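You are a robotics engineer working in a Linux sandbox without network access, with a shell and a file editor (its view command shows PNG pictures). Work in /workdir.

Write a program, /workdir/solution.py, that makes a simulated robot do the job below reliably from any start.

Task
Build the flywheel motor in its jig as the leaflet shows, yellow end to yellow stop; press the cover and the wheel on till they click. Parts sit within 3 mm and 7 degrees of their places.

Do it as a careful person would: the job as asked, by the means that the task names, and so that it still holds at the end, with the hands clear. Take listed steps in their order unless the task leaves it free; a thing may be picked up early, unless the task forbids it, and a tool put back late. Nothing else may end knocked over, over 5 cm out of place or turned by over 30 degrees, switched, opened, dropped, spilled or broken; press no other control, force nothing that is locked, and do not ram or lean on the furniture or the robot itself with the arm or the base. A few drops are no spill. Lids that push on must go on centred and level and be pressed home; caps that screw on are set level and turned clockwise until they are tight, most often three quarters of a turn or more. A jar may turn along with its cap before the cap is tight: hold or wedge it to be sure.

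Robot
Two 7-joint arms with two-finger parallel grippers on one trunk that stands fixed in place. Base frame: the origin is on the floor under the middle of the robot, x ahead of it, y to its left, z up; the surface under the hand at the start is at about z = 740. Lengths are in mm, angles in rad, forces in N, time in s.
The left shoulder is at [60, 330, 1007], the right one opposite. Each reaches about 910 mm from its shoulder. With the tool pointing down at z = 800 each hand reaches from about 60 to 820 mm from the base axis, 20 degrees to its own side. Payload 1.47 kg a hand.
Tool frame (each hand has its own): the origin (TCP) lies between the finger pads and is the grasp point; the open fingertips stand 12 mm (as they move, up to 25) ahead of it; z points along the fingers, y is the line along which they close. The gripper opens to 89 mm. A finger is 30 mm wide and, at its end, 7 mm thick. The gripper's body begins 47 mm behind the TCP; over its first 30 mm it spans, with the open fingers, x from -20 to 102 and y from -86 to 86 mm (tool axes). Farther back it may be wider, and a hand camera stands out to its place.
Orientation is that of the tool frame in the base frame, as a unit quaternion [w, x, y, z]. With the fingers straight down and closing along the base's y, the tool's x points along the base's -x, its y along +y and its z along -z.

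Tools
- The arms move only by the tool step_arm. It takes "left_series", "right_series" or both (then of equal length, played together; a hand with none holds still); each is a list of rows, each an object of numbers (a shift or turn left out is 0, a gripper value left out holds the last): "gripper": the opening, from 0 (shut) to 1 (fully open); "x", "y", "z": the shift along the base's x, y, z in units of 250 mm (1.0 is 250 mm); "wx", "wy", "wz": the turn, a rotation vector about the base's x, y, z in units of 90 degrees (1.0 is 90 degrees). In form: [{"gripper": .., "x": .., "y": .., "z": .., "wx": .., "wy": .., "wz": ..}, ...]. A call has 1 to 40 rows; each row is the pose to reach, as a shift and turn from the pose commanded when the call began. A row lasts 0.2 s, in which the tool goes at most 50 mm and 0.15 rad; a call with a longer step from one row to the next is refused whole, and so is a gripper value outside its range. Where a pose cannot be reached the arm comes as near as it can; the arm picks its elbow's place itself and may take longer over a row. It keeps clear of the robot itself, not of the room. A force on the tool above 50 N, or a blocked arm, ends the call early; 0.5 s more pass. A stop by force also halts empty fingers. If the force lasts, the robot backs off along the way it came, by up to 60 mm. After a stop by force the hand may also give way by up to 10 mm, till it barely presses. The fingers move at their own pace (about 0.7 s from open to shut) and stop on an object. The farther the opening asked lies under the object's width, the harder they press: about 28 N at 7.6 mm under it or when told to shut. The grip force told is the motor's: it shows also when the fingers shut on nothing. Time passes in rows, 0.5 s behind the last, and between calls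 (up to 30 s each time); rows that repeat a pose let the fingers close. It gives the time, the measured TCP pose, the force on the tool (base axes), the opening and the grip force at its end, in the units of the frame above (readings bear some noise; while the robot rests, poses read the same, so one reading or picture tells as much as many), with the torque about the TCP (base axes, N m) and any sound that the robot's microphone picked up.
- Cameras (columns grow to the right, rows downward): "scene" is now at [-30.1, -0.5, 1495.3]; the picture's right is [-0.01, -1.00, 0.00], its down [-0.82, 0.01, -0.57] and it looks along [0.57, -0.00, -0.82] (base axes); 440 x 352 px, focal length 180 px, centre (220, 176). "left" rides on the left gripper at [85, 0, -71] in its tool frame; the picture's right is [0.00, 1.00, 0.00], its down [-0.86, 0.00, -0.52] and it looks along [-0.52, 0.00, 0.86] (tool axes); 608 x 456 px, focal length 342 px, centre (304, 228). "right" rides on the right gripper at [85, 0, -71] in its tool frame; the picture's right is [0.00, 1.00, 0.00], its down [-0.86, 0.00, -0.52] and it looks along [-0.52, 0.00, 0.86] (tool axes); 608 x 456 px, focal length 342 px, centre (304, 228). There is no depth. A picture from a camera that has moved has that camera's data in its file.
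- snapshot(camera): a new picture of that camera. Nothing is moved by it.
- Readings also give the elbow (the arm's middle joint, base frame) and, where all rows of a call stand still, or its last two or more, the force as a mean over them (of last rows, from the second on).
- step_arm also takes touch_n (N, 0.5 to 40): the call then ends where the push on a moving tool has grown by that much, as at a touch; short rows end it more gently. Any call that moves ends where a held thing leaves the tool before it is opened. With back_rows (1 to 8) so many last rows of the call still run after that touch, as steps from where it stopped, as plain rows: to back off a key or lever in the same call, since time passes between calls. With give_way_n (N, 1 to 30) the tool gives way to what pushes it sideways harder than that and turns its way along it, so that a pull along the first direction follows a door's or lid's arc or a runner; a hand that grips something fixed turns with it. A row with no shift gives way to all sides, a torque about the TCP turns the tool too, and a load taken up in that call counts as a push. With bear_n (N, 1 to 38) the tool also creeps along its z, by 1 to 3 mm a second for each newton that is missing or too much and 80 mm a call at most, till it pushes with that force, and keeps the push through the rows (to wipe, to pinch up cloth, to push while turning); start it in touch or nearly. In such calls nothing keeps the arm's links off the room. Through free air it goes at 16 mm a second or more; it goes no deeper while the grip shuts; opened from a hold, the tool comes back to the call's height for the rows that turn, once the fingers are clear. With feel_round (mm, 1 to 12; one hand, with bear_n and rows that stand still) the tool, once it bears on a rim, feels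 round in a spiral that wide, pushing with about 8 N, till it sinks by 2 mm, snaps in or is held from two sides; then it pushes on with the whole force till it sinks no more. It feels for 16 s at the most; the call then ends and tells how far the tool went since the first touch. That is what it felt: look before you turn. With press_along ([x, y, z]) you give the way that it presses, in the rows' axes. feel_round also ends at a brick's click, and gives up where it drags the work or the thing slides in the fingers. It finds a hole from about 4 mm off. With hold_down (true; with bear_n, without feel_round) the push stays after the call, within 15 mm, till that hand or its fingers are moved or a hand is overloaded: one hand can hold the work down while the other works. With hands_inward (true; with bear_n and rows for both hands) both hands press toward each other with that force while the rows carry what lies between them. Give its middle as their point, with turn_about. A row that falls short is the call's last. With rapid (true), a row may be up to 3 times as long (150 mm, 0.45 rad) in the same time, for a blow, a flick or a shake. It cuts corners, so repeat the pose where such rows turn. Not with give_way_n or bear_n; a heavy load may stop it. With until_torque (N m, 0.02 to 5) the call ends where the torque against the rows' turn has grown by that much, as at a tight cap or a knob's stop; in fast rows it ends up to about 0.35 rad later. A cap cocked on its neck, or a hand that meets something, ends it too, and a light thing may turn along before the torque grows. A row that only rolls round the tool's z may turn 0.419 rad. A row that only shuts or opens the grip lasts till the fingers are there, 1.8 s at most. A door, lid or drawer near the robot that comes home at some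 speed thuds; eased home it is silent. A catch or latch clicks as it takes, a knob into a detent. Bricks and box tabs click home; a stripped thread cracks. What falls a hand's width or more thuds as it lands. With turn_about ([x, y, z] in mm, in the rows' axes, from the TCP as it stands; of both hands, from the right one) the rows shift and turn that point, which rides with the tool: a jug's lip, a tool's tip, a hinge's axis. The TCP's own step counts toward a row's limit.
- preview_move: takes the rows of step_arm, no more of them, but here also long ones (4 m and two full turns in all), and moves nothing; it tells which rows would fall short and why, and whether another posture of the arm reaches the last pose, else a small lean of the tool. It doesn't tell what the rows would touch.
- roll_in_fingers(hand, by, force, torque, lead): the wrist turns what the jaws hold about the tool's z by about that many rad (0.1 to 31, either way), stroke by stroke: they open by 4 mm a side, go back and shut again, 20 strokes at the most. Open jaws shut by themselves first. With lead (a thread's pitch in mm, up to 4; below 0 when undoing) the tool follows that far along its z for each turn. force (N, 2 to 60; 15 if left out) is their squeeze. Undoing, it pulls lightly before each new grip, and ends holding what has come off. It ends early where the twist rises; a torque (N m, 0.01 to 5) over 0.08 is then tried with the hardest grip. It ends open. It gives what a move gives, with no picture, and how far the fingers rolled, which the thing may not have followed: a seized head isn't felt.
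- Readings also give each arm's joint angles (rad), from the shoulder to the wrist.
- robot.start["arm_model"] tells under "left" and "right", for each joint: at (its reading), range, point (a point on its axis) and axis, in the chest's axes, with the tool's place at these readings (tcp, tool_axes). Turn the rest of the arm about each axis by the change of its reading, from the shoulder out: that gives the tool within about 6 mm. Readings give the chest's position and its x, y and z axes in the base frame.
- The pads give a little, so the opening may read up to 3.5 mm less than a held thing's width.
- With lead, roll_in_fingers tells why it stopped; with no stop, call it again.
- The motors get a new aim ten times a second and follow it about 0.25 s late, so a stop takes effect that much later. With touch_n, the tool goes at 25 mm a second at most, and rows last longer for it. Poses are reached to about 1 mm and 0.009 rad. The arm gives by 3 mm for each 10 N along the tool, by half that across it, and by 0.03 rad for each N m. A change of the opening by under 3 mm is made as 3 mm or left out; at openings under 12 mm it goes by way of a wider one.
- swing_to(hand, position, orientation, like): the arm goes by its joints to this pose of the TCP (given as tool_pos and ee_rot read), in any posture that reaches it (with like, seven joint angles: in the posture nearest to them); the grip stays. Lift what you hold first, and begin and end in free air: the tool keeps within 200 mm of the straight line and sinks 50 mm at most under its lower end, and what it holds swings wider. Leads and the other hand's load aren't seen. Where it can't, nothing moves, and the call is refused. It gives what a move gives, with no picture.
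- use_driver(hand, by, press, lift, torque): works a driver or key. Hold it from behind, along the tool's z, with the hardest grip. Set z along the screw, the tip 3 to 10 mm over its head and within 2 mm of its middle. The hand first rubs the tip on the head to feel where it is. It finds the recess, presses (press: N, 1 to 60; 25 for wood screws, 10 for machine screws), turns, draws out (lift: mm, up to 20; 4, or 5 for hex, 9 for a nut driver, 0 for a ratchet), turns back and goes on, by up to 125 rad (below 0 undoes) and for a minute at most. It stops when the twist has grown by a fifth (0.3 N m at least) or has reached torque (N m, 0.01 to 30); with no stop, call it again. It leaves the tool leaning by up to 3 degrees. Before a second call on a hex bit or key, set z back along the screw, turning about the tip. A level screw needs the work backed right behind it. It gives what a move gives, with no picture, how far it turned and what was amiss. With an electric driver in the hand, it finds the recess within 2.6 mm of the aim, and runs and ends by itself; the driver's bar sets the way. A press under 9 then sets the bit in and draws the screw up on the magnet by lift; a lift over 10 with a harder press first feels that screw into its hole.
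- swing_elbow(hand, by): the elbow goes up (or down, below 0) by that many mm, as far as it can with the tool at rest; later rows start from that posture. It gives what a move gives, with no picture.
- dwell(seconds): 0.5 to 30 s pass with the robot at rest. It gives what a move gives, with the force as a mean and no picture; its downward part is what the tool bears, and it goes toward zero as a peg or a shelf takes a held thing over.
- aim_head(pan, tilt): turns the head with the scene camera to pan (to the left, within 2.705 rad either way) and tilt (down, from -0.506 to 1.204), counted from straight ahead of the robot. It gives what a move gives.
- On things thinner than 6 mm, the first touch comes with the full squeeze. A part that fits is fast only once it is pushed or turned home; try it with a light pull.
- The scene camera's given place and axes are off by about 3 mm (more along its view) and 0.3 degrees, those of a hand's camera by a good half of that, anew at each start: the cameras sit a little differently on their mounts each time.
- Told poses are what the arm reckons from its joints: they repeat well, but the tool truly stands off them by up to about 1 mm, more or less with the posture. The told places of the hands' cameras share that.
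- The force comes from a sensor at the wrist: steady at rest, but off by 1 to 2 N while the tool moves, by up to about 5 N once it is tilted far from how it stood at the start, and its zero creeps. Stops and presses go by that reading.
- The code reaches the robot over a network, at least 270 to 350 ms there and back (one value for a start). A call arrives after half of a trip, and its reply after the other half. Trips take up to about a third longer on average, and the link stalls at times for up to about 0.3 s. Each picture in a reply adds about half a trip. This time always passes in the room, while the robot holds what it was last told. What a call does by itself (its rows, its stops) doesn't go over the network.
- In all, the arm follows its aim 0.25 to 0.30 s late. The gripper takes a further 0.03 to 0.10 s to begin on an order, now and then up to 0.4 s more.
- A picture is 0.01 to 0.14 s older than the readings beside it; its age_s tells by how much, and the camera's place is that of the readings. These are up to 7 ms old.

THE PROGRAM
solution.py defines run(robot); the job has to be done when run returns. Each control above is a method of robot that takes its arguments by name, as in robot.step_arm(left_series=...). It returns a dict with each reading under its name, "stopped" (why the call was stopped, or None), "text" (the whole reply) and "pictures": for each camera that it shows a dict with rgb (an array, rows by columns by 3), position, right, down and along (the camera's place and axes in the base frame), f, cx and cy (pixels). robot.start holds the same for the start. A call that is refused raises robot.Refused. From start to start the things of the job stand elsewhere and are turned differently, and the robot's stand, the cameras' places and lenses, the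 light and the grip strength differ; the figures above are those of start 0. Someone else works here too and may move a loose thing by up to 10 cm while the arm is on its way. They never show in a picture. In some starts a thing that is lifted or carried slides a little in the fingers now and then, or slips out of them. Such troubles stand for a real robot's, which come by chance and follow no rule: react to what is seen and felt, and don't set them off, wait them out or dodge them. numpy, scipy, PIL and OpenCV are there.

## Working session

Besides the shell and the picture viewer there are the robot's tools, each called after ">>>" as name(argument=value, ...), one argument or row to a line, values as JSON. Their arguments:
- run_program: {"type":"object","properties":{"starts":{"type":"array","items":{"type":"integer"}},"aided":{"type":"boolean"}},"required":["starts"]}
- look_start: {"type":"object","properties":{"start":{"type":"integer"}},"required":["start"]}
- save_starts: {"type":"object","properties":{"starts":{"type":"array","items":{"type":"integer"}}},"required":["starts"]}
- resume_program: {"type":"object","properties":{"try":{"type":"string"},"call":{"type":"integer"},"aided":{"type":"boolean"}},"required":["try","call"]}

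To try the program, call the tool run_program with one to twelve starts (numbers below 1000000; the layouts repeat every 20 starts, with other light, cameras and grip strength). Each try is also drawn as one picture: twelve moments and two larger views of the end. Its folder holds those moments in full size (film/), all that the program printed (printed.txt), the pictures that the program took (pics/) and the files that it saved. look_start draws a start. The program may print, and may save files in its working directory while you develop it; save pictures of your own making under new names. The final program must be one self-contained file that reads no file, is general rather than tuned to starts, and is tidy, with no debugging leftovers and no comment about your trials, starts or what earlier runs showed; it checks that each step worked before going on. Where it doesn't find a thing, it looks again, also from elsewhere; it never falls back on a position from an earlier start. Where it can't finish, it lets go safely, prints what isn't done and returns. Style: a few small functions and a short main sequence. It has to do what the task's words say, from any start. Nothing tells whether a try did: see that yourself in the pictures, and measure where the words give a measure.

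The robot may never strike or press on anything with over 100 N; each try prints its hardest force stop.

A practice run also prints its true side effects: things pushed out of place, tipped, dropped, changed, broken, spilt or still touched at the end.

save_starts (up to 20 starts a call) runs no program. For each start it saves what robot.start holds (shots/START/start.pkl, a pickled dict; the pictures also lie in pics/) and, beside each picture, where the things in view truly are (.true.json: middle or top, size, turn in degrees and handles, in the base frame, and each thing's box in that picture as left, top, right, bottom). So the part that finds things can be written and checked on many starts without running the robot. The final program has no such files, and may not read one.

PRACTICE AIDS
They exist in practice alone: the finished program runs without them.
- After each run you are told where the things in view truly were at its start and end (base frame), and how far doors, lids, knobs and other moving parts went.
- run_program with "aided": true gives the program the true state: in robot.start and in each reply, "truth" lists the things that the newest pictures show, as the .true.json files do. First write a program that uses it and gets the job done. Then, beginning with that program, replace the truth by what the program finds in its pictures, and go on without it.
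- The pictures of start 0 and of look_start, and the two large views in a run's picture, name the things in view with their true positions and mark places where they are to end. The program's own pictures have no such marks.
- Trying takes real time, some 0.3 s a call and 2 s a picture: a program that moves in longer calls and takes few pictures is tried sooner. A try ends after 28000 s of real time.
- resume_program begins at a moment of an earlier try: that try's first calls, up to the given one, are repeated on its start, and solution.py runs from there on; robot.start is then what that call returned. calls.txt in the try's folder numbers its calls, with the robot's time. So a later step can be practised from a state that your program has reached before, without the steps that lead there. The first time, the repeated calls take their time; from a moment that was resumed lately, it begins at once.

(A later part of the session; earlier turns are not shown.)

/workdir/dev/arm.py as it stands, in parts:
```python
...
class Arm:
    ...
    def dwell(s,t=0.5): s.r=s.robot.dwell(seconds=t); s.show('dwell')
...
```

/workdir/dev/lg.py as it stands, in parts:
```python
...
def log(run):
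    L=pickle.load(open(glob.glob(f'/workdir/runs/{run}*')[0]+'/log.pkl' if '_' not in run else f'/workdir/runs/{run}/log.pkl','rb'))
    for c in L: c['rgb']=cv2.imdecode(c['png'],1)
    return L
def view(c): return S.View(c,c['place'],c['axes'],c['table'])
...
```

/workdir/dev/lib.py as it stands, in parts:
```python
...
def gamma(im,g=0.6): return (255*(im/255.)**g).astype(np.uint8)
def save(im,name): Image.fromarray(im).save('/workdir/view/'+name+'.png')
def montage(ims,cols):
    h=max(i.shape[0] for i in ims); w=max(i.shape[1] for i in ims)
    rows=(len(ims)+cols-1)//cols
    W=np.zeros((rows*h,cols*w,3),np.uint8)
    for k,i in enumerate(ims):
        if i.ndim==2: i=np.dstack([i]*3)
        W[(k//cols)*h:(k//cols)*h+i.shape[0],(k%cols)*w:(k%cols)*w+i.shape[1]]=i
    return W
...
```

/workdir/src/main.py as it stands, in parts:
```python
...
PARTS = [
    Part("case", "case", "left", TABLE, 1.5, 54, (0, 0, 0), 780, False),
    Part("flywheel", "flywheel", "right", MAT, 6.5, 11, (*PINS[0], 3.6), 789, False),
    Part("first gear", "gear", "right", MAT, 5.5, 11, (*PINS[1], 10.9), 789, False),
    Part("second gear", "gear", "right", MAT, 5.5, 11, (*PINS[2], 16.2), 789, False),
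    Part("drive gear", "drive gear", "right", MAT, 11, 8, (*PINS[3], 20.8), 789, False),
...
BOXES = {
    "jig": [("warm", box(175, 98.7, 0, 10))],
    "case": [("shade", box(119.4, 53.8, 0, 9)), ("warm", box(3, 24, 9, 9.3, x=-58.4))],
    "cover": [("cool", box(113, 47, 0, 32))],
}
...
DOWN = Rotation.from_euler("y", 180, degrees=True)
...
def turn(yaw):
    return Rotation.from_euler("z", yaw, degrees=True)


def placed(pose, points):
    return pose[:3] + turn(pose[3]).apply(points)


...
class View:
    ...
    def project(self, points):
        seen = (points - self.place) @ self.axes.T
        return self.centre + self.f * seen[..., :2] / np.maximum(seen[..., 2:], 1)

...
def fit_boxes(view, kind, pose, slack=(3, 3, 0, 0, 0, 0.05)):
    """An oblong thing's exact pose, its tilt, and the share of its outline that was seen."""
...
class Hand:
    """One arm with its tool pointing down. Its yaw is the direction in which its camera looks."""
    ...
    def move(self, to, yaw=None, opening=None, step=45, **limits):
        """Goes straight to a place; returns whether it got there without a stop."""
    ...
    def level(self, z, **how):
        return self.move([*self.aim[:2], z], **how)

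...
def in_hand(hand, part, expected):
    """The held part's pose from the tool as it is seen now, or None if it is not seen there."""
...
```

```bash
cd /workdir; cat src/debug.py; cat src/build.sh; cat dev/p.sh; cat dev/lg.py; cat dev/t10.py | head -60; ls runs 2>/dev/null | head -50
```

```text
# ======== debugging hooks (development only)
import pickle, sys, inspect
np.set_printoptions(precision=2, suppress=True, linewidth=200)
LOG = []
def _stack():
    fs = [f for f in inspect.stack(0) if f.filename == inspect.stack(0)[0].filename and not f.function.startswith('_') and f.function not in ('run', '<module>')]
    part = next((f.frame.f_locals['part'].name for f in fs if 'part' in f.frame.f_locals), '')
    return part + ':' + '<'.join(f.function for f in fs[:3])
def _look(self):
    r = self.robot.snapshot(camera=self.side); pic = r['pictures'][self.side]; v = self.view(pic)
    LOG.append(dict(tag=_stack(), side=self.side, png=cv2.imencode('.png', pic['rgb'])[1], f=pic['f'], cx=pic['cx'], cy=pic['cy'], place=v.place, axes=v.axes, table=v.table_colour,
                    tool=self.place, q=self.reply[self.side + '_ee_rot'], yaw=self.yaw, opening=self.opening, truth=r.get('truth'), mounts=list(self.mounts)))
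    print('  look', len(LOG) - 1, LOG[-1]['tag'])
    return v
Hand.look = _look
_move0 = Hand.move
def _move(self, to, yaw=None, opening=None, step=45, **kw):
    ok = _move0(self, to, yaw, opening, step, **kw); r = self.reply; k = self.side + '_'
    extra = [l for l in r['text'].split('\n') if l and not l.startswith(('left_', 'right_', 'time_s', 'chest', 'head pan', 'left joints', 'right joints', 'stopped', 'truth'))]
    stop = (r['stopped'] or '').replace('the force on the tool changed by as much as was asked', 'touch').replace("; the commanded pose now lies on the row's line, as far along as the tool got", '')
    print('%5.0f %s %-28s to %s yaw %.1f err %s F %s op %.1f q %s el %s %s %s %s' % (r['time_s'], self.side[0], _stack()[:28], np.round(to, 1), self.yaw, np.round(self.place - np.array(to), 1), r[k + 'wrist_force'], self.opening,
          ','.join('%.1f' % q for q in r[k + 'joint angles']), np.round(r[k + 'elbow'])[1:].astype(int), kw or '', stop and 'STOP ' + stop, extra or ''))
    return ok
Hand.move = _move
def _wrap(name):
    f = globals()[name]
    def _g(*a, **k):
        out = f(*a, **k)
        if name == 'camera_mount' or not any(x.function == 'right_way_round' for x in inspect.stack(0)) or name == 'match':
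            what = [x if isinstance(x, str) else x.name if isinstance(x, Part) else x[0].tint for x in a if isinstance(x, (str, Part)) or isinstance(x, list) and isinstance(x[0], Patch)]
            print('     ', name, *what, *[np.round(o, 3) if o is not None else None for o in (out if isinstance(out, tuple) else [out])])
        return out
    globals()[name] = _g
for _n in ('match', 'fit_boxes', 'camera_mount', 'in_hand'): _wrap(_n)
_run0 = run
def run(robot):
    try: _run0(robot)
    finally: pickle.dump(LOG, open('log.pkl', 'wb'))
#!/bin/bash
cd /workdir/src
if [ "$1" = clean ]; then cp main.py ../solution.py; else cat main.py debug.py > ../solution.py; fi
#!/bin/bash
f=/workdir/runs/$1/dbg.txt; [ -f $f ] || f=/workdir/runs/$1/printed.txt
grep -v camera_mount $f | sed -E "s/; the commanded pose is now the measured one//; s/stopped in row ([0-9]+) \((left|right) hand\):/r\1/; s/\{'touch_n': ([0-9]+)\}/t\1/; s/ +/ /g; s/<mount//"
import sys; sys.path.insert(0,'/workdir/src')
from lib import *
import main as S, glob
np.set_printoptions(precision=2,suppress=True,linewidth=200)
def log(run):
    L=pickle.load(open(glob.glob(f'/workdir/runs/{run}*')[0]+'/log.pkl' if '_' not in run else f'/workdir/runs/{run}/log.pkl','rb'))
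    for c in L: c['rgb']=cv2.imdecode(c['png'],1)
    return L
def view(c): return S.View(c,c['place'],c['axes'],c['table'])
def label(c,i,g=0.7):
    im=gamma(c['rgb'],g).copy(); cv2.putText(im,f"{i} {c['tag'][:34]}",(5,20),0,0.7,(255,0,0),2); return im
if __name__=='__main__':
    L=log(sys.argv[1]); idx=[int(a) for a in sys.argv[2:]] or range(len(L))
    if len(idx)>9: save(cv2.resize(montage([label(L[i],i) for i in idx],6),None,fx=0.5,fy=0.5,interpolation=cv2.INTER_AREA),'a')
    else: save(cv2.resize(montage([label(L[i],i) for i in idx],3),None,fx=0.75,fy=0.75,interpolation=cv2.INTER_AREA),'a')
from geo import *
np.set_printoptions(precision=2,suppress=True,linewidth=200)
def truth(i):
    T={}
    for cam_ in ('scene','left','right'):
        for t in json.load(open(f'/workdir/shots/{i}/pics/000_{cam_}.true.json'))['things']:
            T.setdefault(t['name'],{})[tuple(t['centre'])]=t
    return {k:list(v.values()) for k,v in T.items()}
if __name__=='__main__':
  print(pickle.load(open('/workdir/shots/0/start.pkl','rb'))['arm_model']['left'])
  for i in range(20):
    T={**truth(i+40),**truth(i+20),**truth(i)}
    if 'leaflet' not in T: print(i,list(T)); continue
    L=T['leaflet'][0]; a=np.radians(L['yaw']); u=np.array([np.cos(a),np.sin(a)]); n=np.array([-u[1],u[0]])
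    if n[0]<0:n=-n
    out=[]
    for k in ('motor case','motor cover','gear tray'):
        if k not in T: out.append('?'); continue
        t=T[k][0]; d=np.array(t['centre'][:2])-L['centre'][:2]
        out.append('%s xy %s yaw %4d front %4d side %4d'%(k[-5:],t['centre'][:2],t['yaw'],-(d@n)-96,abs(d@u)-210))
    print(i,L['size'],L['yaw'],*out,sep=' | ')
002_start2
003_start2
004_start2
007_start2
008_start2
009_start2
010_start0
010_start2
011_start2
012_start2
013_start0
013_start1
013_start3
013_start4
013_start5
013_start6
```

```bash
cd /workdir; cat dev/lib.py; cat dev/geo.py; cat shots/0/pics/000_scene.true.json | head -c 3500; ls runs/013_start0 runs/013_start0/film; ls shots | wc -l
```

```text
import json, numpy as np, cv2, pickle, glob
from PIL import Image
def load(path):
    path=path.replace('.png','')
    c=json.load(open(path+'.json'))
    for k in ('position','right','down','along'): c[k]=np.array(c[k],float)
    c['rgb']=np.array(Image.open(path+'.png').convert('RGB'))
    return c
def project(c,P):
    d=np.asarray(P,float)-c['position']
    z=d@c['along']
    return np.stack([c['cx']+c['f']*(d@c['right'])/z, c['cy']+c['f']*(d@c['down'])/z],-1)
def ray(c,uv):
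    uv=np.asarray(uv,float)
    return c['along']+((uv[...,0:1]-c['cx'])*c['right']+(uv[...,1:2]-c['cy'])*c['down'])/c['f']
def onplane(c,uv,z):
    r=ray(c,uv); return c['position']+r*((z-c['position'][2])/r[...,2:3])
def ortho(c,centre,yaw,z,half=(80,50),res=0.2,grid=10):
    u=np.arange(-half[0],half[0],res); v=np.arange(half[1],-half[1],-res)
    U,V=np.meshgrid(u,v); a=np.radians(yaw)
    P=np.stack([centre[0]+U*np.cos(a)-V*np.sin(a),centre[1]+U*np.sin(a)+V*np.cos(a),np.full_like(U,z)],-1)
    uv=(project(c,P)-0.5).astype(np.float32)
    im=cv2.remap(c['rgb'],uv[...,0],uv[...,1],cv2.INTER_CUBIC)
    if grid:
        for x in np.arange(-(half[0]//grid)*grid,half[0],grid):
            for y in np.arange(-(half[1]//grid)*grid,half[1],grid):
                cv2.drawMarker(im,(int(round((x+half[0])/res)),int(round((half[1]-y)/res))),(255,0,0) if x and y else (0,255,0),cv2.MARKER_CROSS,5,1)
    return im
def gamma(im,g=0.6): return (255*(im/255.)**g).astype(np.uint8)
def save(im,name): Image.fromarray(im).save('/workdir/view/'+name+'.png')
def montage(ims,cols):
    h=max(i.shape[0] for i in ims); w=max(i.shape[1] for i in ims)
    rows=(len(ims)+cols-1)//cols
    W=np.zeros((rows*h,cols*w,3),np.uint8)
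    for k,i in enumerate(ims):
        if i.ndim==2: i=np.dstack([i]*3)
        W[(k//cols)*h:(k//cols)*h+i.shape[0],(k%cols)*w:(k%cols)*w+i.shape[1]]=i
    return W
def crop(c,box,s=4,g=1.0):
    im=c['rgb'][box[1]:box[3],box[0]:box[2]]
    return gamma(cv2.resize(im,None,fx=s,fy=s,interpolation=cv2.INTER_CUBIC),g)
from cal import *
SEGS=np.array([[[15.0, -52.16, -1], [15.0, -52.13, 9]], [[15.0, -51.0, 11.4], [15.0, -46.8, 11.39]], [[9.7, -44.4, 11.2], [-9, -44.4, 11.13]], [[-14.1, -44.4, 6.5], [-14.15, -44.4, -14]], [[10.0, -56.86, -15], [10.0, -56.76, -2.5]]])
def fixcam(c,p,use='cam'):
    """camera pose corrected by the finger calibration"""
    n=nominal(); A=np.stack([c['right'],c['down'],c['along']],1); N=np.stack([n['right'],n['down'],n['along']],1)
    R=A@N.T; t=c['position']-R@MOUNT
    if use=='tool': t=np.array(c['tool'])
    k=cam(p[:6]); o=dict(c); o['position']=t+R@k['position']
    for a in ('right','down','along'): o[a]=R@k[a]
    o['R']=R; o['t']=t
    return o
def box(l,w,z0,z1,cx=0,cy=0): return np.array([[cx+x*l/2,cy+y*w/2,z] for x in(-1,1) for y in(-1,1) for z in(z0,z1)])
def cyl(d,z0,z1,n=36):
    a=np.arange(n)*2*np.pi/n
    return np.concatenate([np.c_[d/2*np.cos(a),d/2*np.sin(a),np.full(n,z)] for z in (z0,z1)])
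def place(V,x,y,z,yaw): return Rot.from_euler('z',yaw,degrees=True).apply(V)+[x,y,z]
def outline(c,V,step=4):
    uv=project(c,V); h=cv2.convexHull(uv.astype(np.float32),returnPoints=False).ravel()
    I=[];J=[];T=[];N=[]
    ctr=uv[h].mean(0)
    for i,j in zip(h,np.roll(h,-1)):
        d=uv[j]-uv[i]; L=np.linalg.norm(d); k=max(1,int(L/step))
        n=np.array([d[1],-d[0]])/max(L,1e-6)
        if n@(uv[i]-ctr)<0:n=-n
        for t in (np.arange(k)+.5)/k: I.append(i);J.append(j);T.append(t);N.append(n)
    return np.array(I),np.array(J),np.array(T)[:,None],np.array(N)
def fit(views,model,p0,reaches=(10,5,3,2),verbose=False):
    """views: list of (cam, signal); model(p)-> list of vertex arrays (convex bodies), per view index"""
    p=np.array(p0,float)
    for reach in reaches:
        obs=[]
        for vi,(c,sig) in enumerate(views):
            for bi,V in enumerate(model(p,vi)):
                I,J,T,N=outline(c,V); uv=project(c,V[I]*(1-T)+V[J]*T)
                s=sig[bi] if isinstance(sig,list) else sig
                off,m=edges(s,uv,N,reach)
                ok=(uv[:,0]>3)&(uv[:,0]<605)&(uv[:,1]>3)&(uv[:,1]<453)&(m>0.3*np.median(m))
                obs.append((vi,bi,I[ok],J[ok],T[ok],N[ok],(uv+N*off[:,None])[ok]))
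        def res(p):
            M=[model(p,vi) for vi in range(len(views))]
            return np.concatenate([((project(views[vi][0],M[vi][bi][I]*(1-T)+M[vi][bi][J]*T)-tg)*N).sum(1) for vi,bi,I,J,T,N,tg in obs])
        o=least_squares(res,p,loss='cauchy',f_scale=reach/5); p=o.x
    r=res(p)
    return p,np.median(np.abs(r)),np.mean(np.abs(r)<0.7)
def dark(c): return -gaussian_filter(np.sqrt(c['rgb'].max(2).astype(float)),0.8)
def blue(c):
    f=gaussian_filter(c['rgb'].astype(float),(1,1,0))+5
    return np.log(f[...,2]/f[...,0])
def draw(c,Vs,s=2,box_=None,col=(255,0,0),g=0.7):
    im=gamma(cv2.resize(c['rgb'],None,fx=s,fy=s,interpolation=cv2.INTER_CUBIC),g)
    for V in Vs:
        uv=project(c,V); h=cv2.convexHull(uv.astype(np.float32))
        cv2.polylines(im,[np.round((h*s-0.5)*16).astype(np.int32)],True,col,1,cv2.LINE_AA,4)
    if box_ is not None: im=im[box_[1]*s:box_[3]*s,box_[0]*s:box_[2]*s]
    return im
def qR(q): return Rot.from_quat([q[1],q[2],q[3],q[0]])
def toolcam(c,p):
    R=qR(c['q']).as_matrix(); t=np.array(c['tool']); k=cam(p[:6]); o=dict(c); o['position']=t+R@k['position']
    for a in ('right','down','along'): o[a]=R@k[a]
    o['R']=R;o['t']=t
    return o
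def loadlog(path,mode='tool'):
    LOG=pickle.load(open(path,'rb')); cal={}
    for c in LOG:
        if c['opening']>88: cal.setdefault(c['side'],[]).append(calib(c['rgb'],SEGS))
    cal={s:np.median(v,0) for s,v in cal.items()}
    return [toolcam(c,cal[c['side']]) if mode=='tool' else fixcam(c,cal[c['side']],mode) for c in LOG]
{"time_s": 0.0, "things": [{"name": "motor case", "centre": [421.0, -2.0, 755.0], "size": [120.0, 54.0, 31.0], "yaw": -55.0, "tilt": 0, "foot_top_z": [740.0, 771.0], "box": [205, 178, 231, 198]}, {"name": "flywheel", "centre": [491.0, -183.0, 751.0], "size": [37.0, 37.0, 15.0], "yaw": -59.0, "tilt": 0, "foot_top_z": [744.0, 759.0], "box": [250, 172, 257, 178]}, {"name": "double gear", "centre": [525.0, -233.0, 750.0], "size": [33.0, 33.0, 13.0], "yaw": -19.0, "tilt": 0, "foot_top_z": [744.0, 757.0], "box": [259, 167, 266, 173]}, {"name": "double gear", "centre": [435.0, -220.0, 750.0], "size": [33.0, 33.0, 13.0], "yaw": 21.0, "tilt": 0, "foot_top_z": [744.0, 757.0], "box": [259, 182, 266, 188]}, {"name": "drive gear", "centre": [553.0, -286.0, 757.0], "size": [33.0, 33.0, 26.0], "yaw": 61.0, "tilt": 0, "foot_top_z": [744.0, 770.0], "box": [268, 162, 275, 169]}, {"name": "collar", "centre": [462.0, -268.0, 750.0], "size": [13.0, 13.0, 12.0], "yaw": -59.0, "tilt": 0, "foot_top_z": [744.0, 756.0]}, {"name": "motor cover", "centre": [534.0, 201.0, 756.0], "size": [113.0, 47.0, 32.0], "yaw": 123.0, "tilt": 0, "foot_top_z": [740.0, 772.0], "box": [167, 159, 191, 177]}, {"name": "road wheel", "centre": [494.0, -317.0, 751.0], "size": [47.0, 47.0, 15.0], "yaw": -59.0, "tilt": 0, "foot_top_z": [744.0, 759.0], "box": [275, 170, 285, 179]}, {"name": "gear tray", "centre": [495.0, -251.0, 748.0], "size": [220.0, 190.0, 16.0], "yaw": -59.0, "tilt": 0, "foot_top_z":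 [740.0, 756.0], "box": [241, 155, 293, 196]}]}runs/013_start0:
calls.txt
film
film.png
log.pkl
pics
printed.txt
solution.py

runs/013_start0/film:
00_0s.png
01_18s.png
02_30s.png
03_46s.png
04_58s.png
05_78s.png
06_90s.png
07_108s.png
08_121s.png
09_144s.png
10_160s.png
11_181s.png
60
```

View /workdir/start0/pics/000_scene.png

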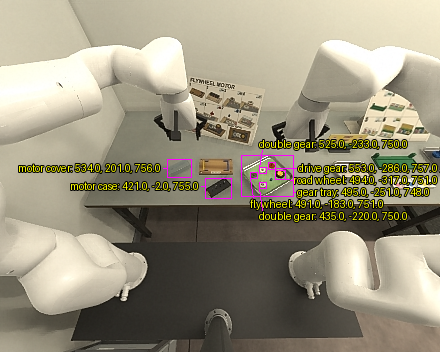

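```bash
cd /workdir/dev; python lg.py 013_start1; ./p.sh 013_start1 | grep -E "look" | tr '\n' ';' | head -c 2500
```

```text
 look 0 :survey_jig<find_jig; look 1 case:search; look 2 case:search; look 3 case:hover; look 4 case:survey_jig; look 5 case:hover; look 6 case:in_hand<pick; look 7 case:in_hand<carry; look 8 case:in_hand; look 9 :survey_case; look 10 flywheel:search; look 11 flywheel:search; look 12 flywheel:hover; look 13 flywheel:search; look 14 flywheel:search; look 15 flywheel:search; look 16 flywheel:search; look 17 flywheel:hover; look 18 flywheel:in_hand<pick; look 19 flywheel:in_hand<carry; look 20 flywheel:in_hand; look 21 flywheel:in_hand<carry; look 22 flywheel:search; look 23 flywheel:search; look 24 flywheel:search; look 25 flywheel:search; look 26 flywheel:hover; look 27 flywheel:in_hand<pick; look 28 flywheel:in_hand<carry; look 29 flywheel:in_hand; look 30 flywheel:in_hand<carry; look 31 flywheel:search; look 32 flywheel:search; look 33 flywheel:search; look 34 flywheel:search; look 35 flywheel:hover; look 36 flywheel:in_hand<pick; look 37 flywheel:in_hand<carry; look 38 flywheel:in_hand; look 39 :survey_case; look 40 first gear:search; look 41 first gear:search; look 42 first gear:hover; look 43 first gear:in_hand<pick; look 44 first gear:in_hand<carry; look 45 first gear:in_hand; look 46 first gear:in_hand<carry; look 47 first gear:search; look 48 first gear:search; look 49 first gear:hover; look 50 first gear:in_hand<pick; look 51 first gear:in_hand<carry; look 52 first gear:in_hand; look 53 first gear:in_hand<carry; look 54 first gear:search; look 55 first gear:search; look 56 first gear:hover; look 57 first gear:in_hand<pick; look 58 first gear:in_hand<carry; look 59 first gear:in_hand; look 60 first gear:in_hand<carry; look 61 first gear:search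; look 62 first gear:search; look 63 first gear:hover; look 64 first gear:search; look 65 first gear:search; look 66 first gear:hover; look 67 first gear:in_hand<pick; look 68 first gear:in_hand<carry; look 69 first gear:in_hand; look 70 first gear:in_hand<carry; look 71 first gear:search; look 72 first gear:search; look 73 first gear:hover; look 74 first gear:in_hand<pick; look 75 first gear:in_hand<carry; look 76 first gear:in_hand; look 77 first gear:in_hand<carry;
```

View /workdir/view/a.png

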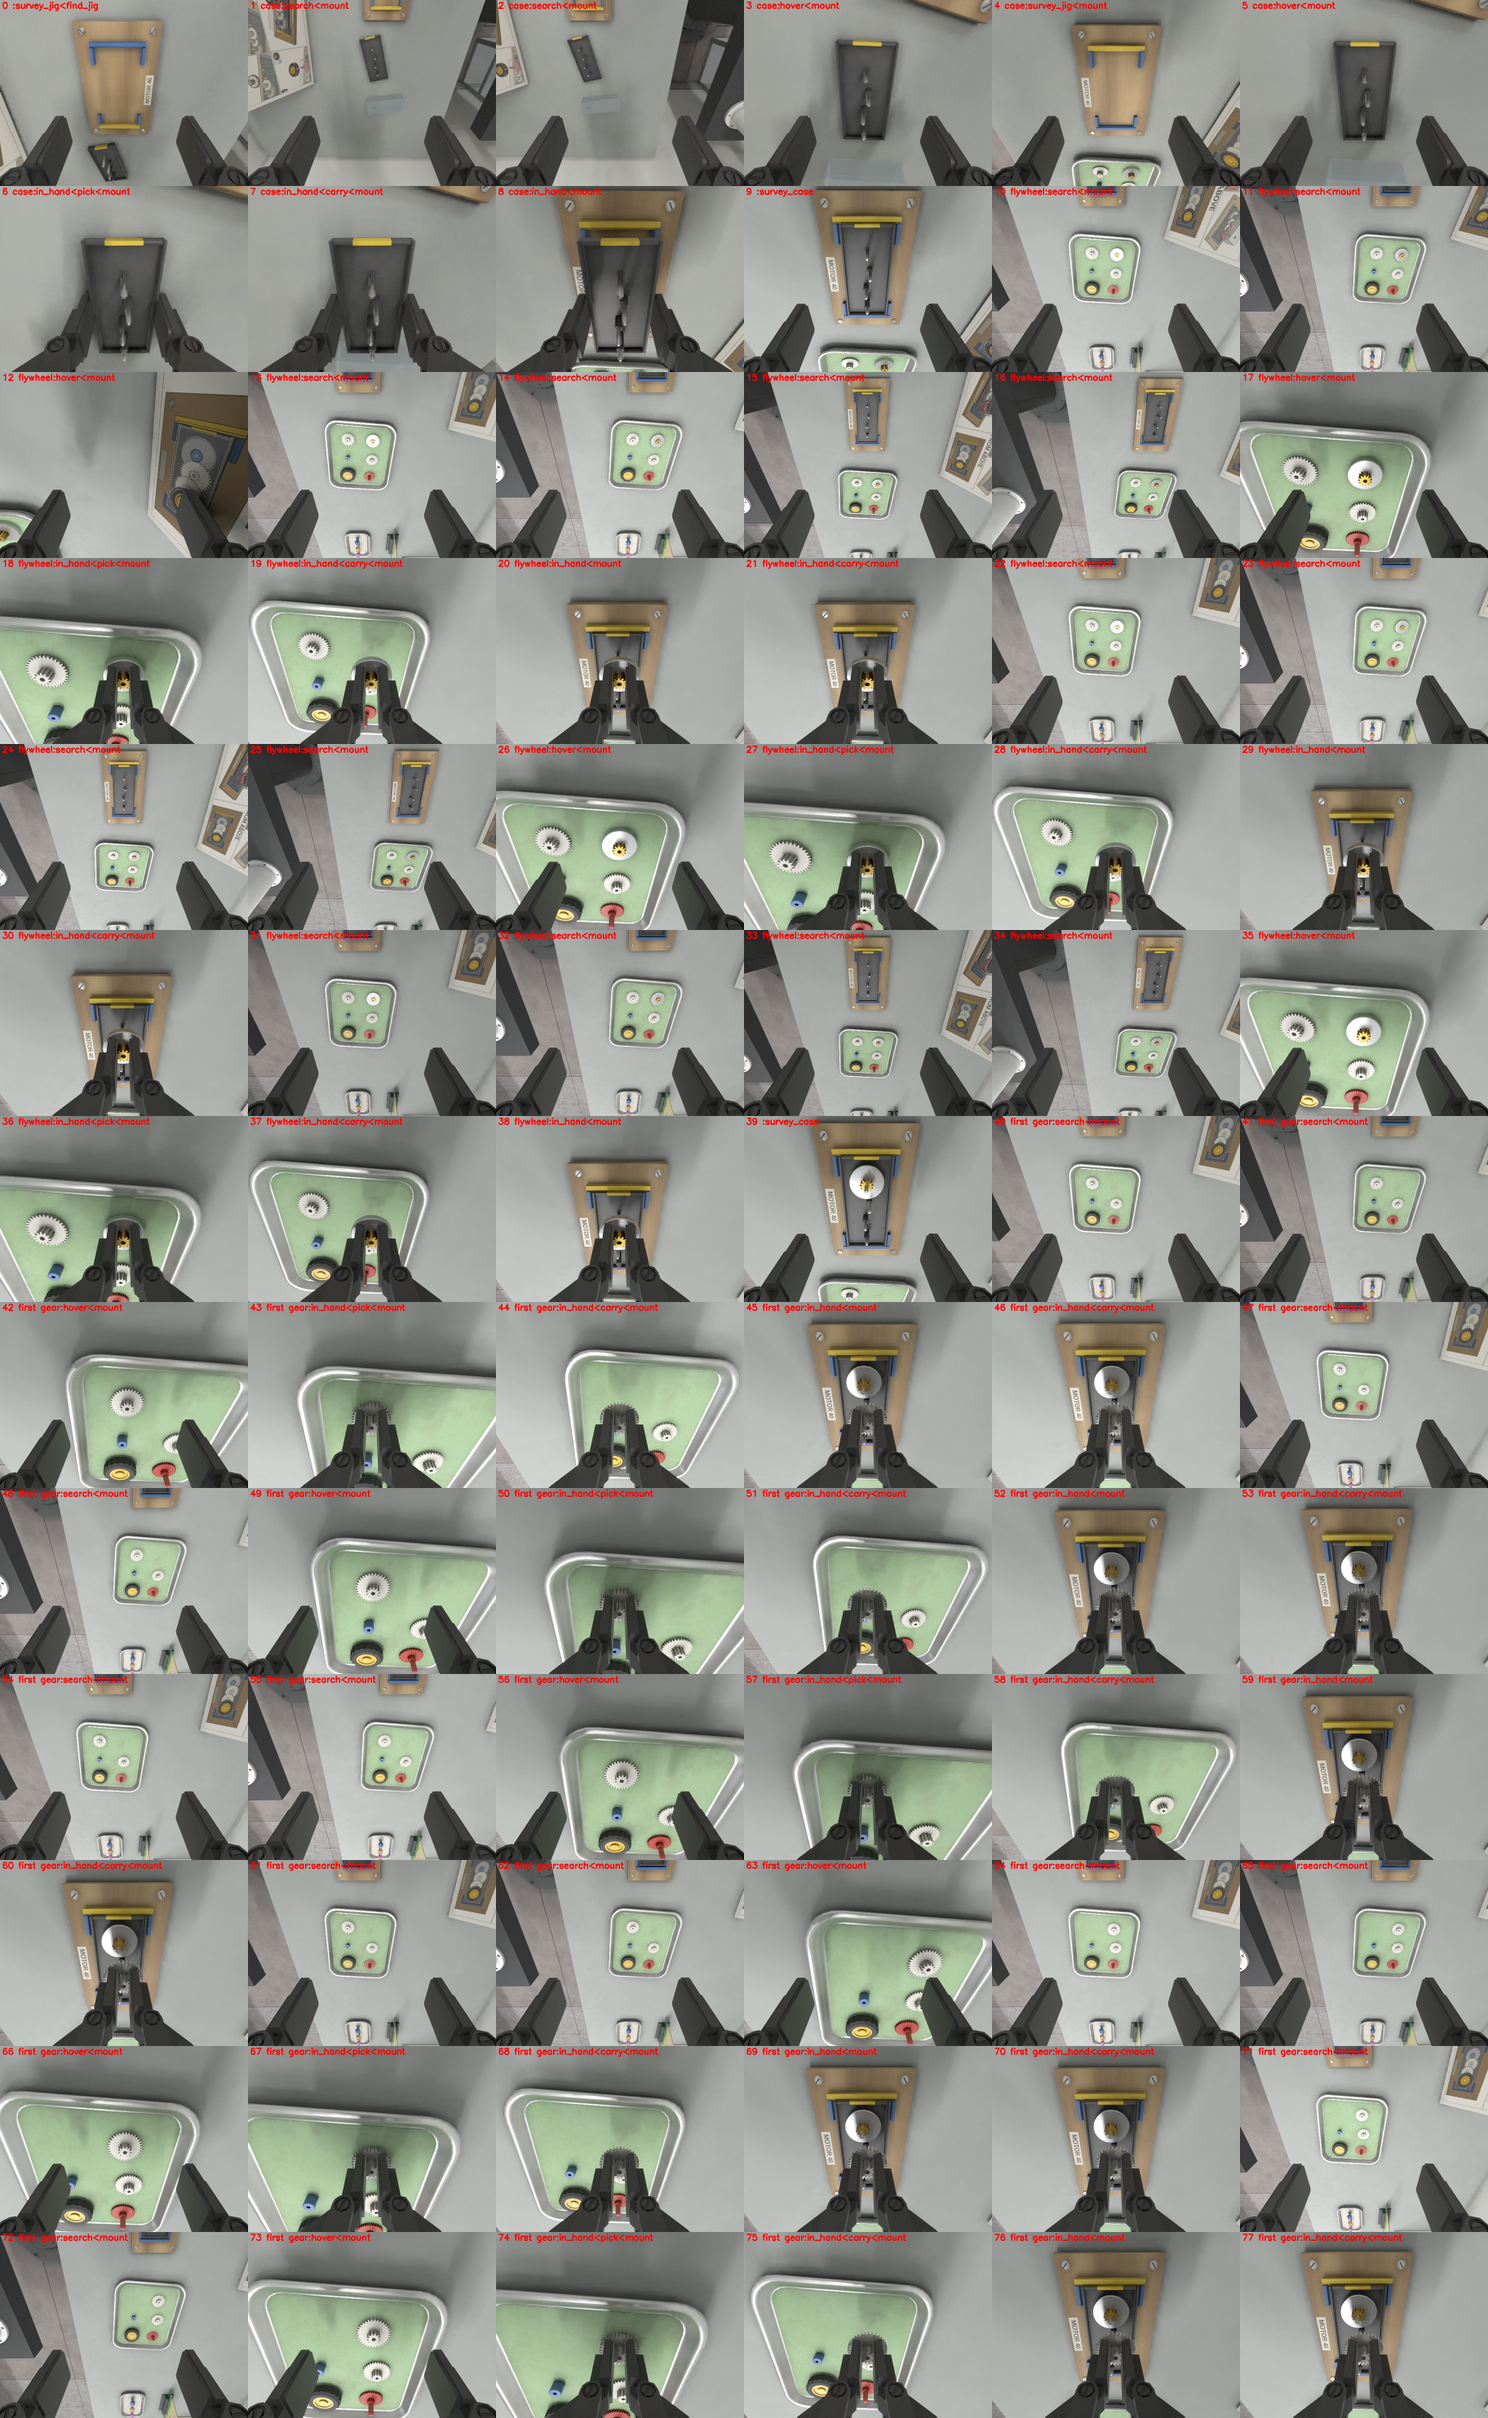

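```bash
cd /workdir/dev; ./p.sh 013_start1 | sed -n '/look 39/,/look 47/p' | cut -c1-210; grep -n "" ../runs/013_start1/calls.txt | sed -n '1,4p;112,135p' | cut -c1-150
```

```text
 look 39 :survey_case
 fit_boxes case [551.82 -38.17 750. 269.88] 0.0 0.693
 218 r first gear:level<travel<sear to [552. -38.2 850. ] yaw -89.9 err [-0.5 0.6 0.5] F [-0.2, 0.3, 0.3] op 88.9 q 1.1,0.6,-0.7,1.8,0.4,1.0,-1.3 el [-175 1233] 
 220 r first gear:travel<search<mou to [ 580.2 -191. 1040. ] yaw -90.0 err [-0.4 1. 0.3] F [-0.4, 0.0, 0.0] op 88.9 q 1.0,0.3,-0.8,1.6,0.2,1.4,-1.5 el [-257 1278] 
 look 40 first gear:search
 222 r first gear:travel<search<mou to [ 480.2 -191. 1040. ] yaw -90.0 err [-0.5 0.5 0.2] F [-0.1, 0.0, 0.2] op 88.9 q 1.2,-0.2,-0.8,2.0,-0.1,1.3,-1.1 el [-361 1302] 
 look 41 first gear:search
 match white [ 512.19 -242.97 744. 0. ] 1.0
 225 r first gear:travel<hover<moun to [ 512.2 -243. 850. ] yaw -90.0 err [ 0. -0. 0.9] F [-0.4, 0.0, 0.1] op 88.9 q 1.0,0.2,-0.8,2.2,0.2,0.8,-1.5 el [-271 1287] 
 226 r first gear:travel<hover<moun to [ 512.2 -243. 800. ] yaw -90.0 err [0.1 0.6 0.5] F [-0.4, -0.1, 0.0] op 88.9 q 1.0,0.3,-0.8,2.3,0.4,0.7,-1.7 el [-240 1271] 
 look 42 first gear:hover
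 match white [ 513.19 -242.97 744. 0. ] 1.0
 match shade [ 515.99 -241.97 744. 0. ] 0.919
 228 r first gear:pick to [ 516. -242. 800.] yaw -90.0 err [0.2 0.5 0.3] F [-0.6, -0.2, 0.1] op 27.5 q 1.0,0.4,-0.8,2.2,0.4,0.7,-1.7 el [-238 1269] 
 231 r first gear:level<pick to [ 516. -242. 774.7] yaw -90.0 err [-0.2 0.5 0.5] F [-0.3, -0.2, 0.3] op 27.5 q 0.9,0.4,-0.7,2.2,0.5,0.6,-1.7 el [-228 1259] t5 
 233 r first gear:grip<pick to [ 516. -242. 774.7] yaw -90.0 err [-0.3 0.6 0.7] F [-0.8, 0.0, 0.5] op 10.8 q 0.9,0.4,-0.7,2.2,0.5,0.6,-1.7 el [-228 1259] 
 look 43 first gear:in_hand<pick
 match shade [ 515.9 -241.8 744. 0. ] 0.455
 in_hand first gear [ 0.4 0.2 -31.4 0. ]
 235 r first gear:level<carry to [ 516. -242. 820.4] yaw -90.0 err [0.1 0.5 0.9] F [-0.5, -0.2, -0.3] op 10.3 q 1.0,0.3,-0.8,2.2,0.3,0.7,-1.6 el [-251 1277] 
 look 44 first gear:in_hand<carry
 match shade [ 516.1 -241.9 789.9 0. ] 0.445
 in_hand first gear [ 0.4 -0. -31.4 0. ]
 239 r first gear:carry to [554.7 -26.6 820.4] yaw -90.1 err [-0. 0.2 1.1] F [-0.3, -0.3, -0.1] op 10.3 q 1.1,0.6,-0.6,1.7,0.5,0.9,-1.3 el [-160 1217] 
 look 45 first gear:in_hand
 match shade [554.9 -26.8 790.1 0. ] 0.482
 in_hand first gear [ 0.4 0.2 -31.4 0. ]
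 242 r first gear:level<lower to [554.7 -26.6 790.3] yaw -90.1 err [ 0.1 0.8 22.3] F [-0.5, -0.2, 0.6] op 10.3 q 1.1,0.7,-0.6,1.7,0.5,0.9,-1.3 el [-158 1214] t4 STOP r8 touch 
 244 r first gear:level<lower to [554.7 -26.6 790.3] yaw -90.1 err [ 0.5 1. 22.2] F [-0.2, 0.3, 0.6] op 10.3 q 1.1,0.7,-0.6,1.7,0.5,0.9,-1.3 el [-158 1214] t9 STOP r8 touch 
 245 r first gear:level<carry to [554.7 -26.6 820.4] yaw -90.1 err [-0.6 0.4 -0.4] F [-0.3, -0.2, 0.1] op 10.3 q 1.1,0.6,-0.6,1.7,0.5,0.9,-1.3 el [-161 1218] 
 look 46 first gear:in_hand<carry
 match shade [554.3 -26.6 788.6 0. ] 0.475
 in_hand first gear [ 0.4 0.2 -31.4 0. ]
 248 r first gear:carry to [ 515.7 -241.4 820.4] yaw -90.0 err [-0.7 0.9 -0.4] F [-0.2, 0.3, 0.4] op 10.3 q 1.0,0.3,-0.8,2.2,0.3,0.7,-1.6 el [-249 1276] 
 256 r first gear:level<lower to [ 515.7 -241.4 773.4] yaw -90.0 err [-0.2 0.1 2.2] F [-0.4, -0.1, 0.1] op 10.3 q 0.9,0.4,-0.7,2.2,0.5,0.6,-1.7 el [-229 1260] t4 STOP r32 touch 
 257 r first gear:grip to [ 515.7 -241.4 775.6] yaw -90.0 err [-0.2 0.1 0. ] F [-0.4, -0.1, 0.1] op 24.4 q 0.9,0.4,-0.7,2.2,0.5,0.6,-1.7 el [-229 1260] 
 258 r first gear:level<travel<sear to [ 515.7 -241.4 850. ] yaw -90.0 err [-0.7 0.7 -0.4] F [-0.6, 0.1, 0.4] op 24.4 q 1.0,0.2,-0.8,2.2,0.2,0.8,-1.5 el [-269 1286] 
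 261 r first gear:travel<search<mou to [ 580.2 -191. 1040. ] yaw -90.0 err [ 0.3 -0.2 -0.5] F [-0.6, -0.3, 0.3] op 88.9 q 1.0,0.3,-0.9,1.6,0.2,1.4,-1.5 el [-254 1278] 
 look 47 first gear:search
1:1 2.1 s step_arm
2:2 5.6 s step_arm
3:3 6.0 s snapshot
4:4 8.6 s step_arm
112:112 198.7 s step_arm
113:113 199.1 s snapshot
114:114 201.8 s step_arm
115:115 208.5 s step_arm
116:116 211.0 s step_arm
117:117 212.4 s step_arm
118:118 214.3 s step_arm
119:119 216.1 s step_arm
120:120 216.5 s snapshot
121:121 217.8 s step_arm
122:122 219.9 s step_arm
123:123 220.3 s snapshot
124:124 222.2 s step_arm
125:125 222.5 s snapshot
126:126 224.7 s step_arm
127:127 226.2 s step_arm
128:128 226.6 s snapshot
129:129 228.4 s step_arm
130:130 231.2 s step_arm
131:131 232.7 s step_arm
132:132 233.2 s snapshot
133:133 235.3 s step_arm
134:134 235.7 s snapshot
135:135 238.6 s step_arm
```

```bash
cd /workdir; python - <<'E'
import re
s=open('src/debug.py').read()
s=s.replace("LOG = []\n","LOG = []\n_F = open('dbg.txt', 'w')\ndef _p(*a): print(*a, file=_F, flush=True)\n")
s=s.replace("    print('  look'","    _p('  look'").replace("    print('%5.0f","    _p('%5.0f").replace("            print('     ', name","            _p('     ', name")
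open('src/debug.py','w').write(s)
E
cat > dev/x1.py <<'E'

def run(robot):
    h = Hand.__new__(Hand)
    h.robot, h.side, h.sign = robot, 'right', -1
    h.reply = robot.dwell(seconds=0.5)
    h.aim, h.aim_rotation, h.yaw = np.array([554.7, -26.6, 820.4]), turn(-90.1) * DOWN, -90.1
    h.mounts, h.table_colour = [], np.zeros(3, np.float32)
    out = []
    for dy in np.arange(-2.4, 2.5, 0.8):
        row = ''
        for dx in np.arange(-2.4, 2.5, 0.8):
            h.move([554.7 + dx, -26.6 + dy, 815])
            ok = h.level(808.5, step=1.5, touch_n=3)
            row += ' %s(%.1f %.1f %.1f)' % ('IN ' if ok else '-- ', *(h.place - [554.7, -26.6, 812]))
            h.level(815)
        print('%.1f' % dy, row)
E
cat src/main.py src/debug.py dev/x1.py > solution.py
```

```text
(no output)
```

>>> resume_program(
  try="013_start1",
  call=136,
)

```text
start 1: the program ran to its end; ended at 434 s after 148 calls; force stops 0; side effects: motor gear is still touched; picture: runs/014_start1/film.png
truly, at the start (base frame, mm): motor case middle [573.0, 144.0, 755.0], turned 103.0 degrees; flywheel middle [584.0, -246.0, 751.0], turned -94.0 degrees; double gear middle [581.0, -306.0, 750.0], turned -54.0 degrees; double gear middle [516.0, -243.0, 750.0], turned -14.0 degrees; drive gear middle [573.0, -366.0, 757.0], turned 26.0 degrees; collar middle [511.0, -298.0, 750.0], turned -94.0 degrees; motor cover middle [540.0, 279.0, 756.0], turned 8.0 degrees; road wheel middle [507.0, -356.0, 751.0], turned -94.0 degrees; gear tray middle [546.0, -303.0, 748.0], turned -94.0 degrees
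truly, at the end (base frame, mm): motor case middle [550.0, -40.0, 765.0], turned -90.0 degrees; flywheel middle [550.0, -6.0, 761.0], turned -96.0 degrees; double gear middle [557.0, -25.0, 790.0], turned -19.0 degrees; motor cover middle [540.0, 279.0, 756.0], turned 8.0 degrees; gear tray middle [546.0, -303.0, 748.0], turned -94.0 degrees; leaflet middle [869.0, 0.0, 873.0], turned -87.0 degrees
-2.4  IN (-2.2 -1.7 -2.8) IN (-2.0 -2.2 -3.9) IN (-1.0 -1.8 -3.0) -- (0.0 -1.9 -0.3) -- (1.3 -1.8 0.5) -- (2.0 -1.9 0.7) -- (2.7 -2.0 0.6)
-1.6  IN (-2.5 -1.0 -3.6) IN (-1.8 -0.8 -3.9) IN (-0.9 -1.0 -3.9) -- (-0.7 -0.9 -1.1) -- (0.7 -1.5 0.5) -- (2.0 -1.5 0.6) -- (2.5 -1.3 0.6)
-0.8  IN (-2.4 -0.6 -3.4) IN (-1.3 -0.7 -3.7) -- (-1.4 -0.4 -1.6) -- (-0.7 -0.5 -1.4) -- (0.9 -0.3 0.6) -- (1.9 -0.3 0.6) -- (2.4 -0.3 0.8)
0.0  IN (-2.2 -0.4 -3.7) -- (-1.1 0.1 0.0) -- (-0.7 0.3 0.3) -- (0.1 0.6 0.7) -- (1.0 0.4 0.7) -- (0.9 0.6 0.7) -- (1.9 0.8 0.7)
0.8  -- (-2.3 0.9 0.0) -- (-1.4 1.4 0.6) -- (-0.8 1.4 0.7) -- (0.0 1.3 0.7) -- (0.8 1.5 0.4) -- (2.0 1.2 0.6) -- (2.8 1.4 0.7)
1.6  -- (-2.4 2.1 0.6) -- (-1.5 2.2 0.5) -- (-0.5 2.0 0.7) -- (-0.1 1.9 0.6) -- (0.7 1.9 0.5) -- (1.5 2.3 0.6) -- (2.5 2.3 0.6)
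2.4  -- (-2.4 2.9 0.5) -- (-1.4 3.1 0.7) -- (-0.4 3.0 0.5) -- (0.3 3.2 0.6) -- (1.1 3.0 0.7) -- (1.6 3.2 0.6) -- (2.5 3.2 0.6)
```

```bash
cd /workdir/dev; ./p.sh 013_start1 | grep -A4 -E "look (0|4|9|39) " | grep -E "look|fit_b"; cat > t17.py <<'E'
from lg import *
L=log('013_start1')
ims=[]
for i in (9,39):
    c=L[i]; v=view(c); s=3
    im=gamma(cv2.resize(c['rgb'],None,fx=s,fy=s,interpolation=cv2.INTER_CUBIC),0.6)
    pose,_,sh=S.fit_boxes(v,'case',np.array([550.2,-40,750,270.]))
    print(pose,sh)
    if i==39:
      for t,b in S.BOXES['case']:
        uv=v.project(S.placed(pose,b)); h=cv2.convexHull(np.float32(uv))
        cv2.polylines(im,[np.round(((h+0.5)*s-0.5)*16).astype(np.int32)],True,(255,0,0),1,cv2.LINE_AA,4)
    ims.append(im[:370*s,170*s:440*s])
save(montage(ims,2),'a')
E
python t17.py
```

```text
 look 0 :survey_jig<find_jig
 fit_boxes jig [550.19 -40.97 740. 90.15] 0.0 0.939
 fit_boxes jig [550.19 -40.97 740. 270.15] 0.0 0.939
 look 4 case:survey_jig
 fit_boxes jig [550.36 -39.2 740. 90.1 ] 0.0 0.878
 fit_boxes jig [550.36 -39.2 740. 270.1 ] 0.0 0.878
 look 9 :survey_case
 fit_boxes case [551.97 -38.18 750. 269.94] 0.0 0.618
 look 10 flywheel:search
 look 39 :survey_case
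 fit_boxes case [551.82 -38.17 750. 269.88] 0.0 0.693
 look 40 first gear:search
[551.97 -38.18 750.   269.94] 0.6180904522613065
[548.32 -38.44 750.   269.93] 0.68
```

View /workdir/view/a.png

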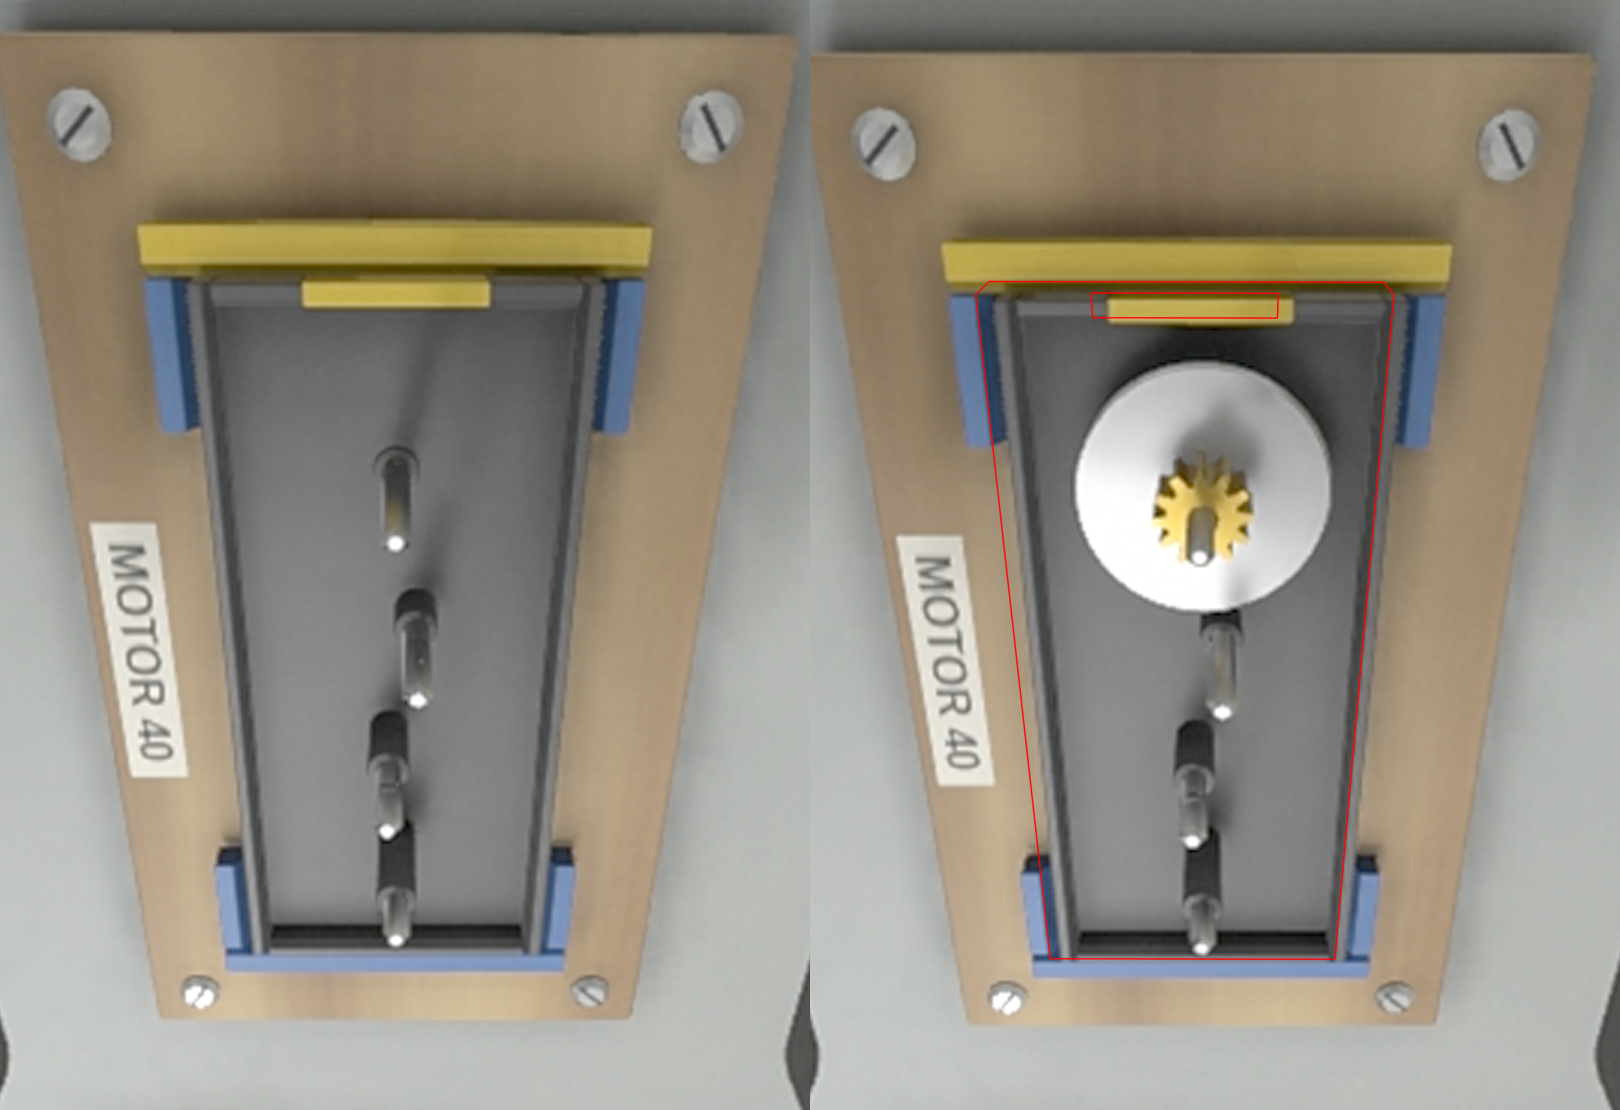

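```bash
cd /workdir; cat > dev/x1.py <<'E'

def run(robot):
    h = Hand.__new__(Hand)
    h.robot, h.side, h.sign = robot, 'right', -1
    h.reply = robot.dwell(seconds=0.5)
    h.aim, h.aim_rotation, h.yaw = np.array([554.7, -26.6, 820.4]), turn(-90.1) * DOWN, -90.1
    h.mounts, h.table_colour = [], np.zeros(3, np.float32)
    c = np.array([552.5, -28.4])
    for d, n, w in (((2.2, 1.8), 5, 4), ((-2.5, 0), 5, 4), ((0, -2.5), 3, 4), ((0, 3.5), 8, 5), ((1.0, 0), 4, 3), ((0, 0), 4, 3)):
        h.move([*(c + d), 815])
        ok = h.level(808.5, step=1.5, touch_n=3)
        t = h.reply['time_s']
        r = h.reply = robot.step_arm(right_series=[{}] * 3, bear_n=n, feel_round=w)
        print(d, n, w, ok, '%.1f s' % (r['time_s'] - t), r['right_tool_pos'], r['right_wrist_force'], r['right_opening'], r['stopped'],
              [l for l in r['text'].split('\n') if l and not l.startswith(('left_', 'right_', 'time_s', 'chest', 'head pan', 'stopped', 'truth'))])
        h.aim, h.aim_rotation = h.place, h.rotation
        h.level(818, step=3)
        print(h.place, in_hand(h, PARTS[2], np.array([0.4, 0.2, -31.4, 0])))
E
cat src/main.py src/debug.py dev/x1.py > solution.py
```

```text
(no output)
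```

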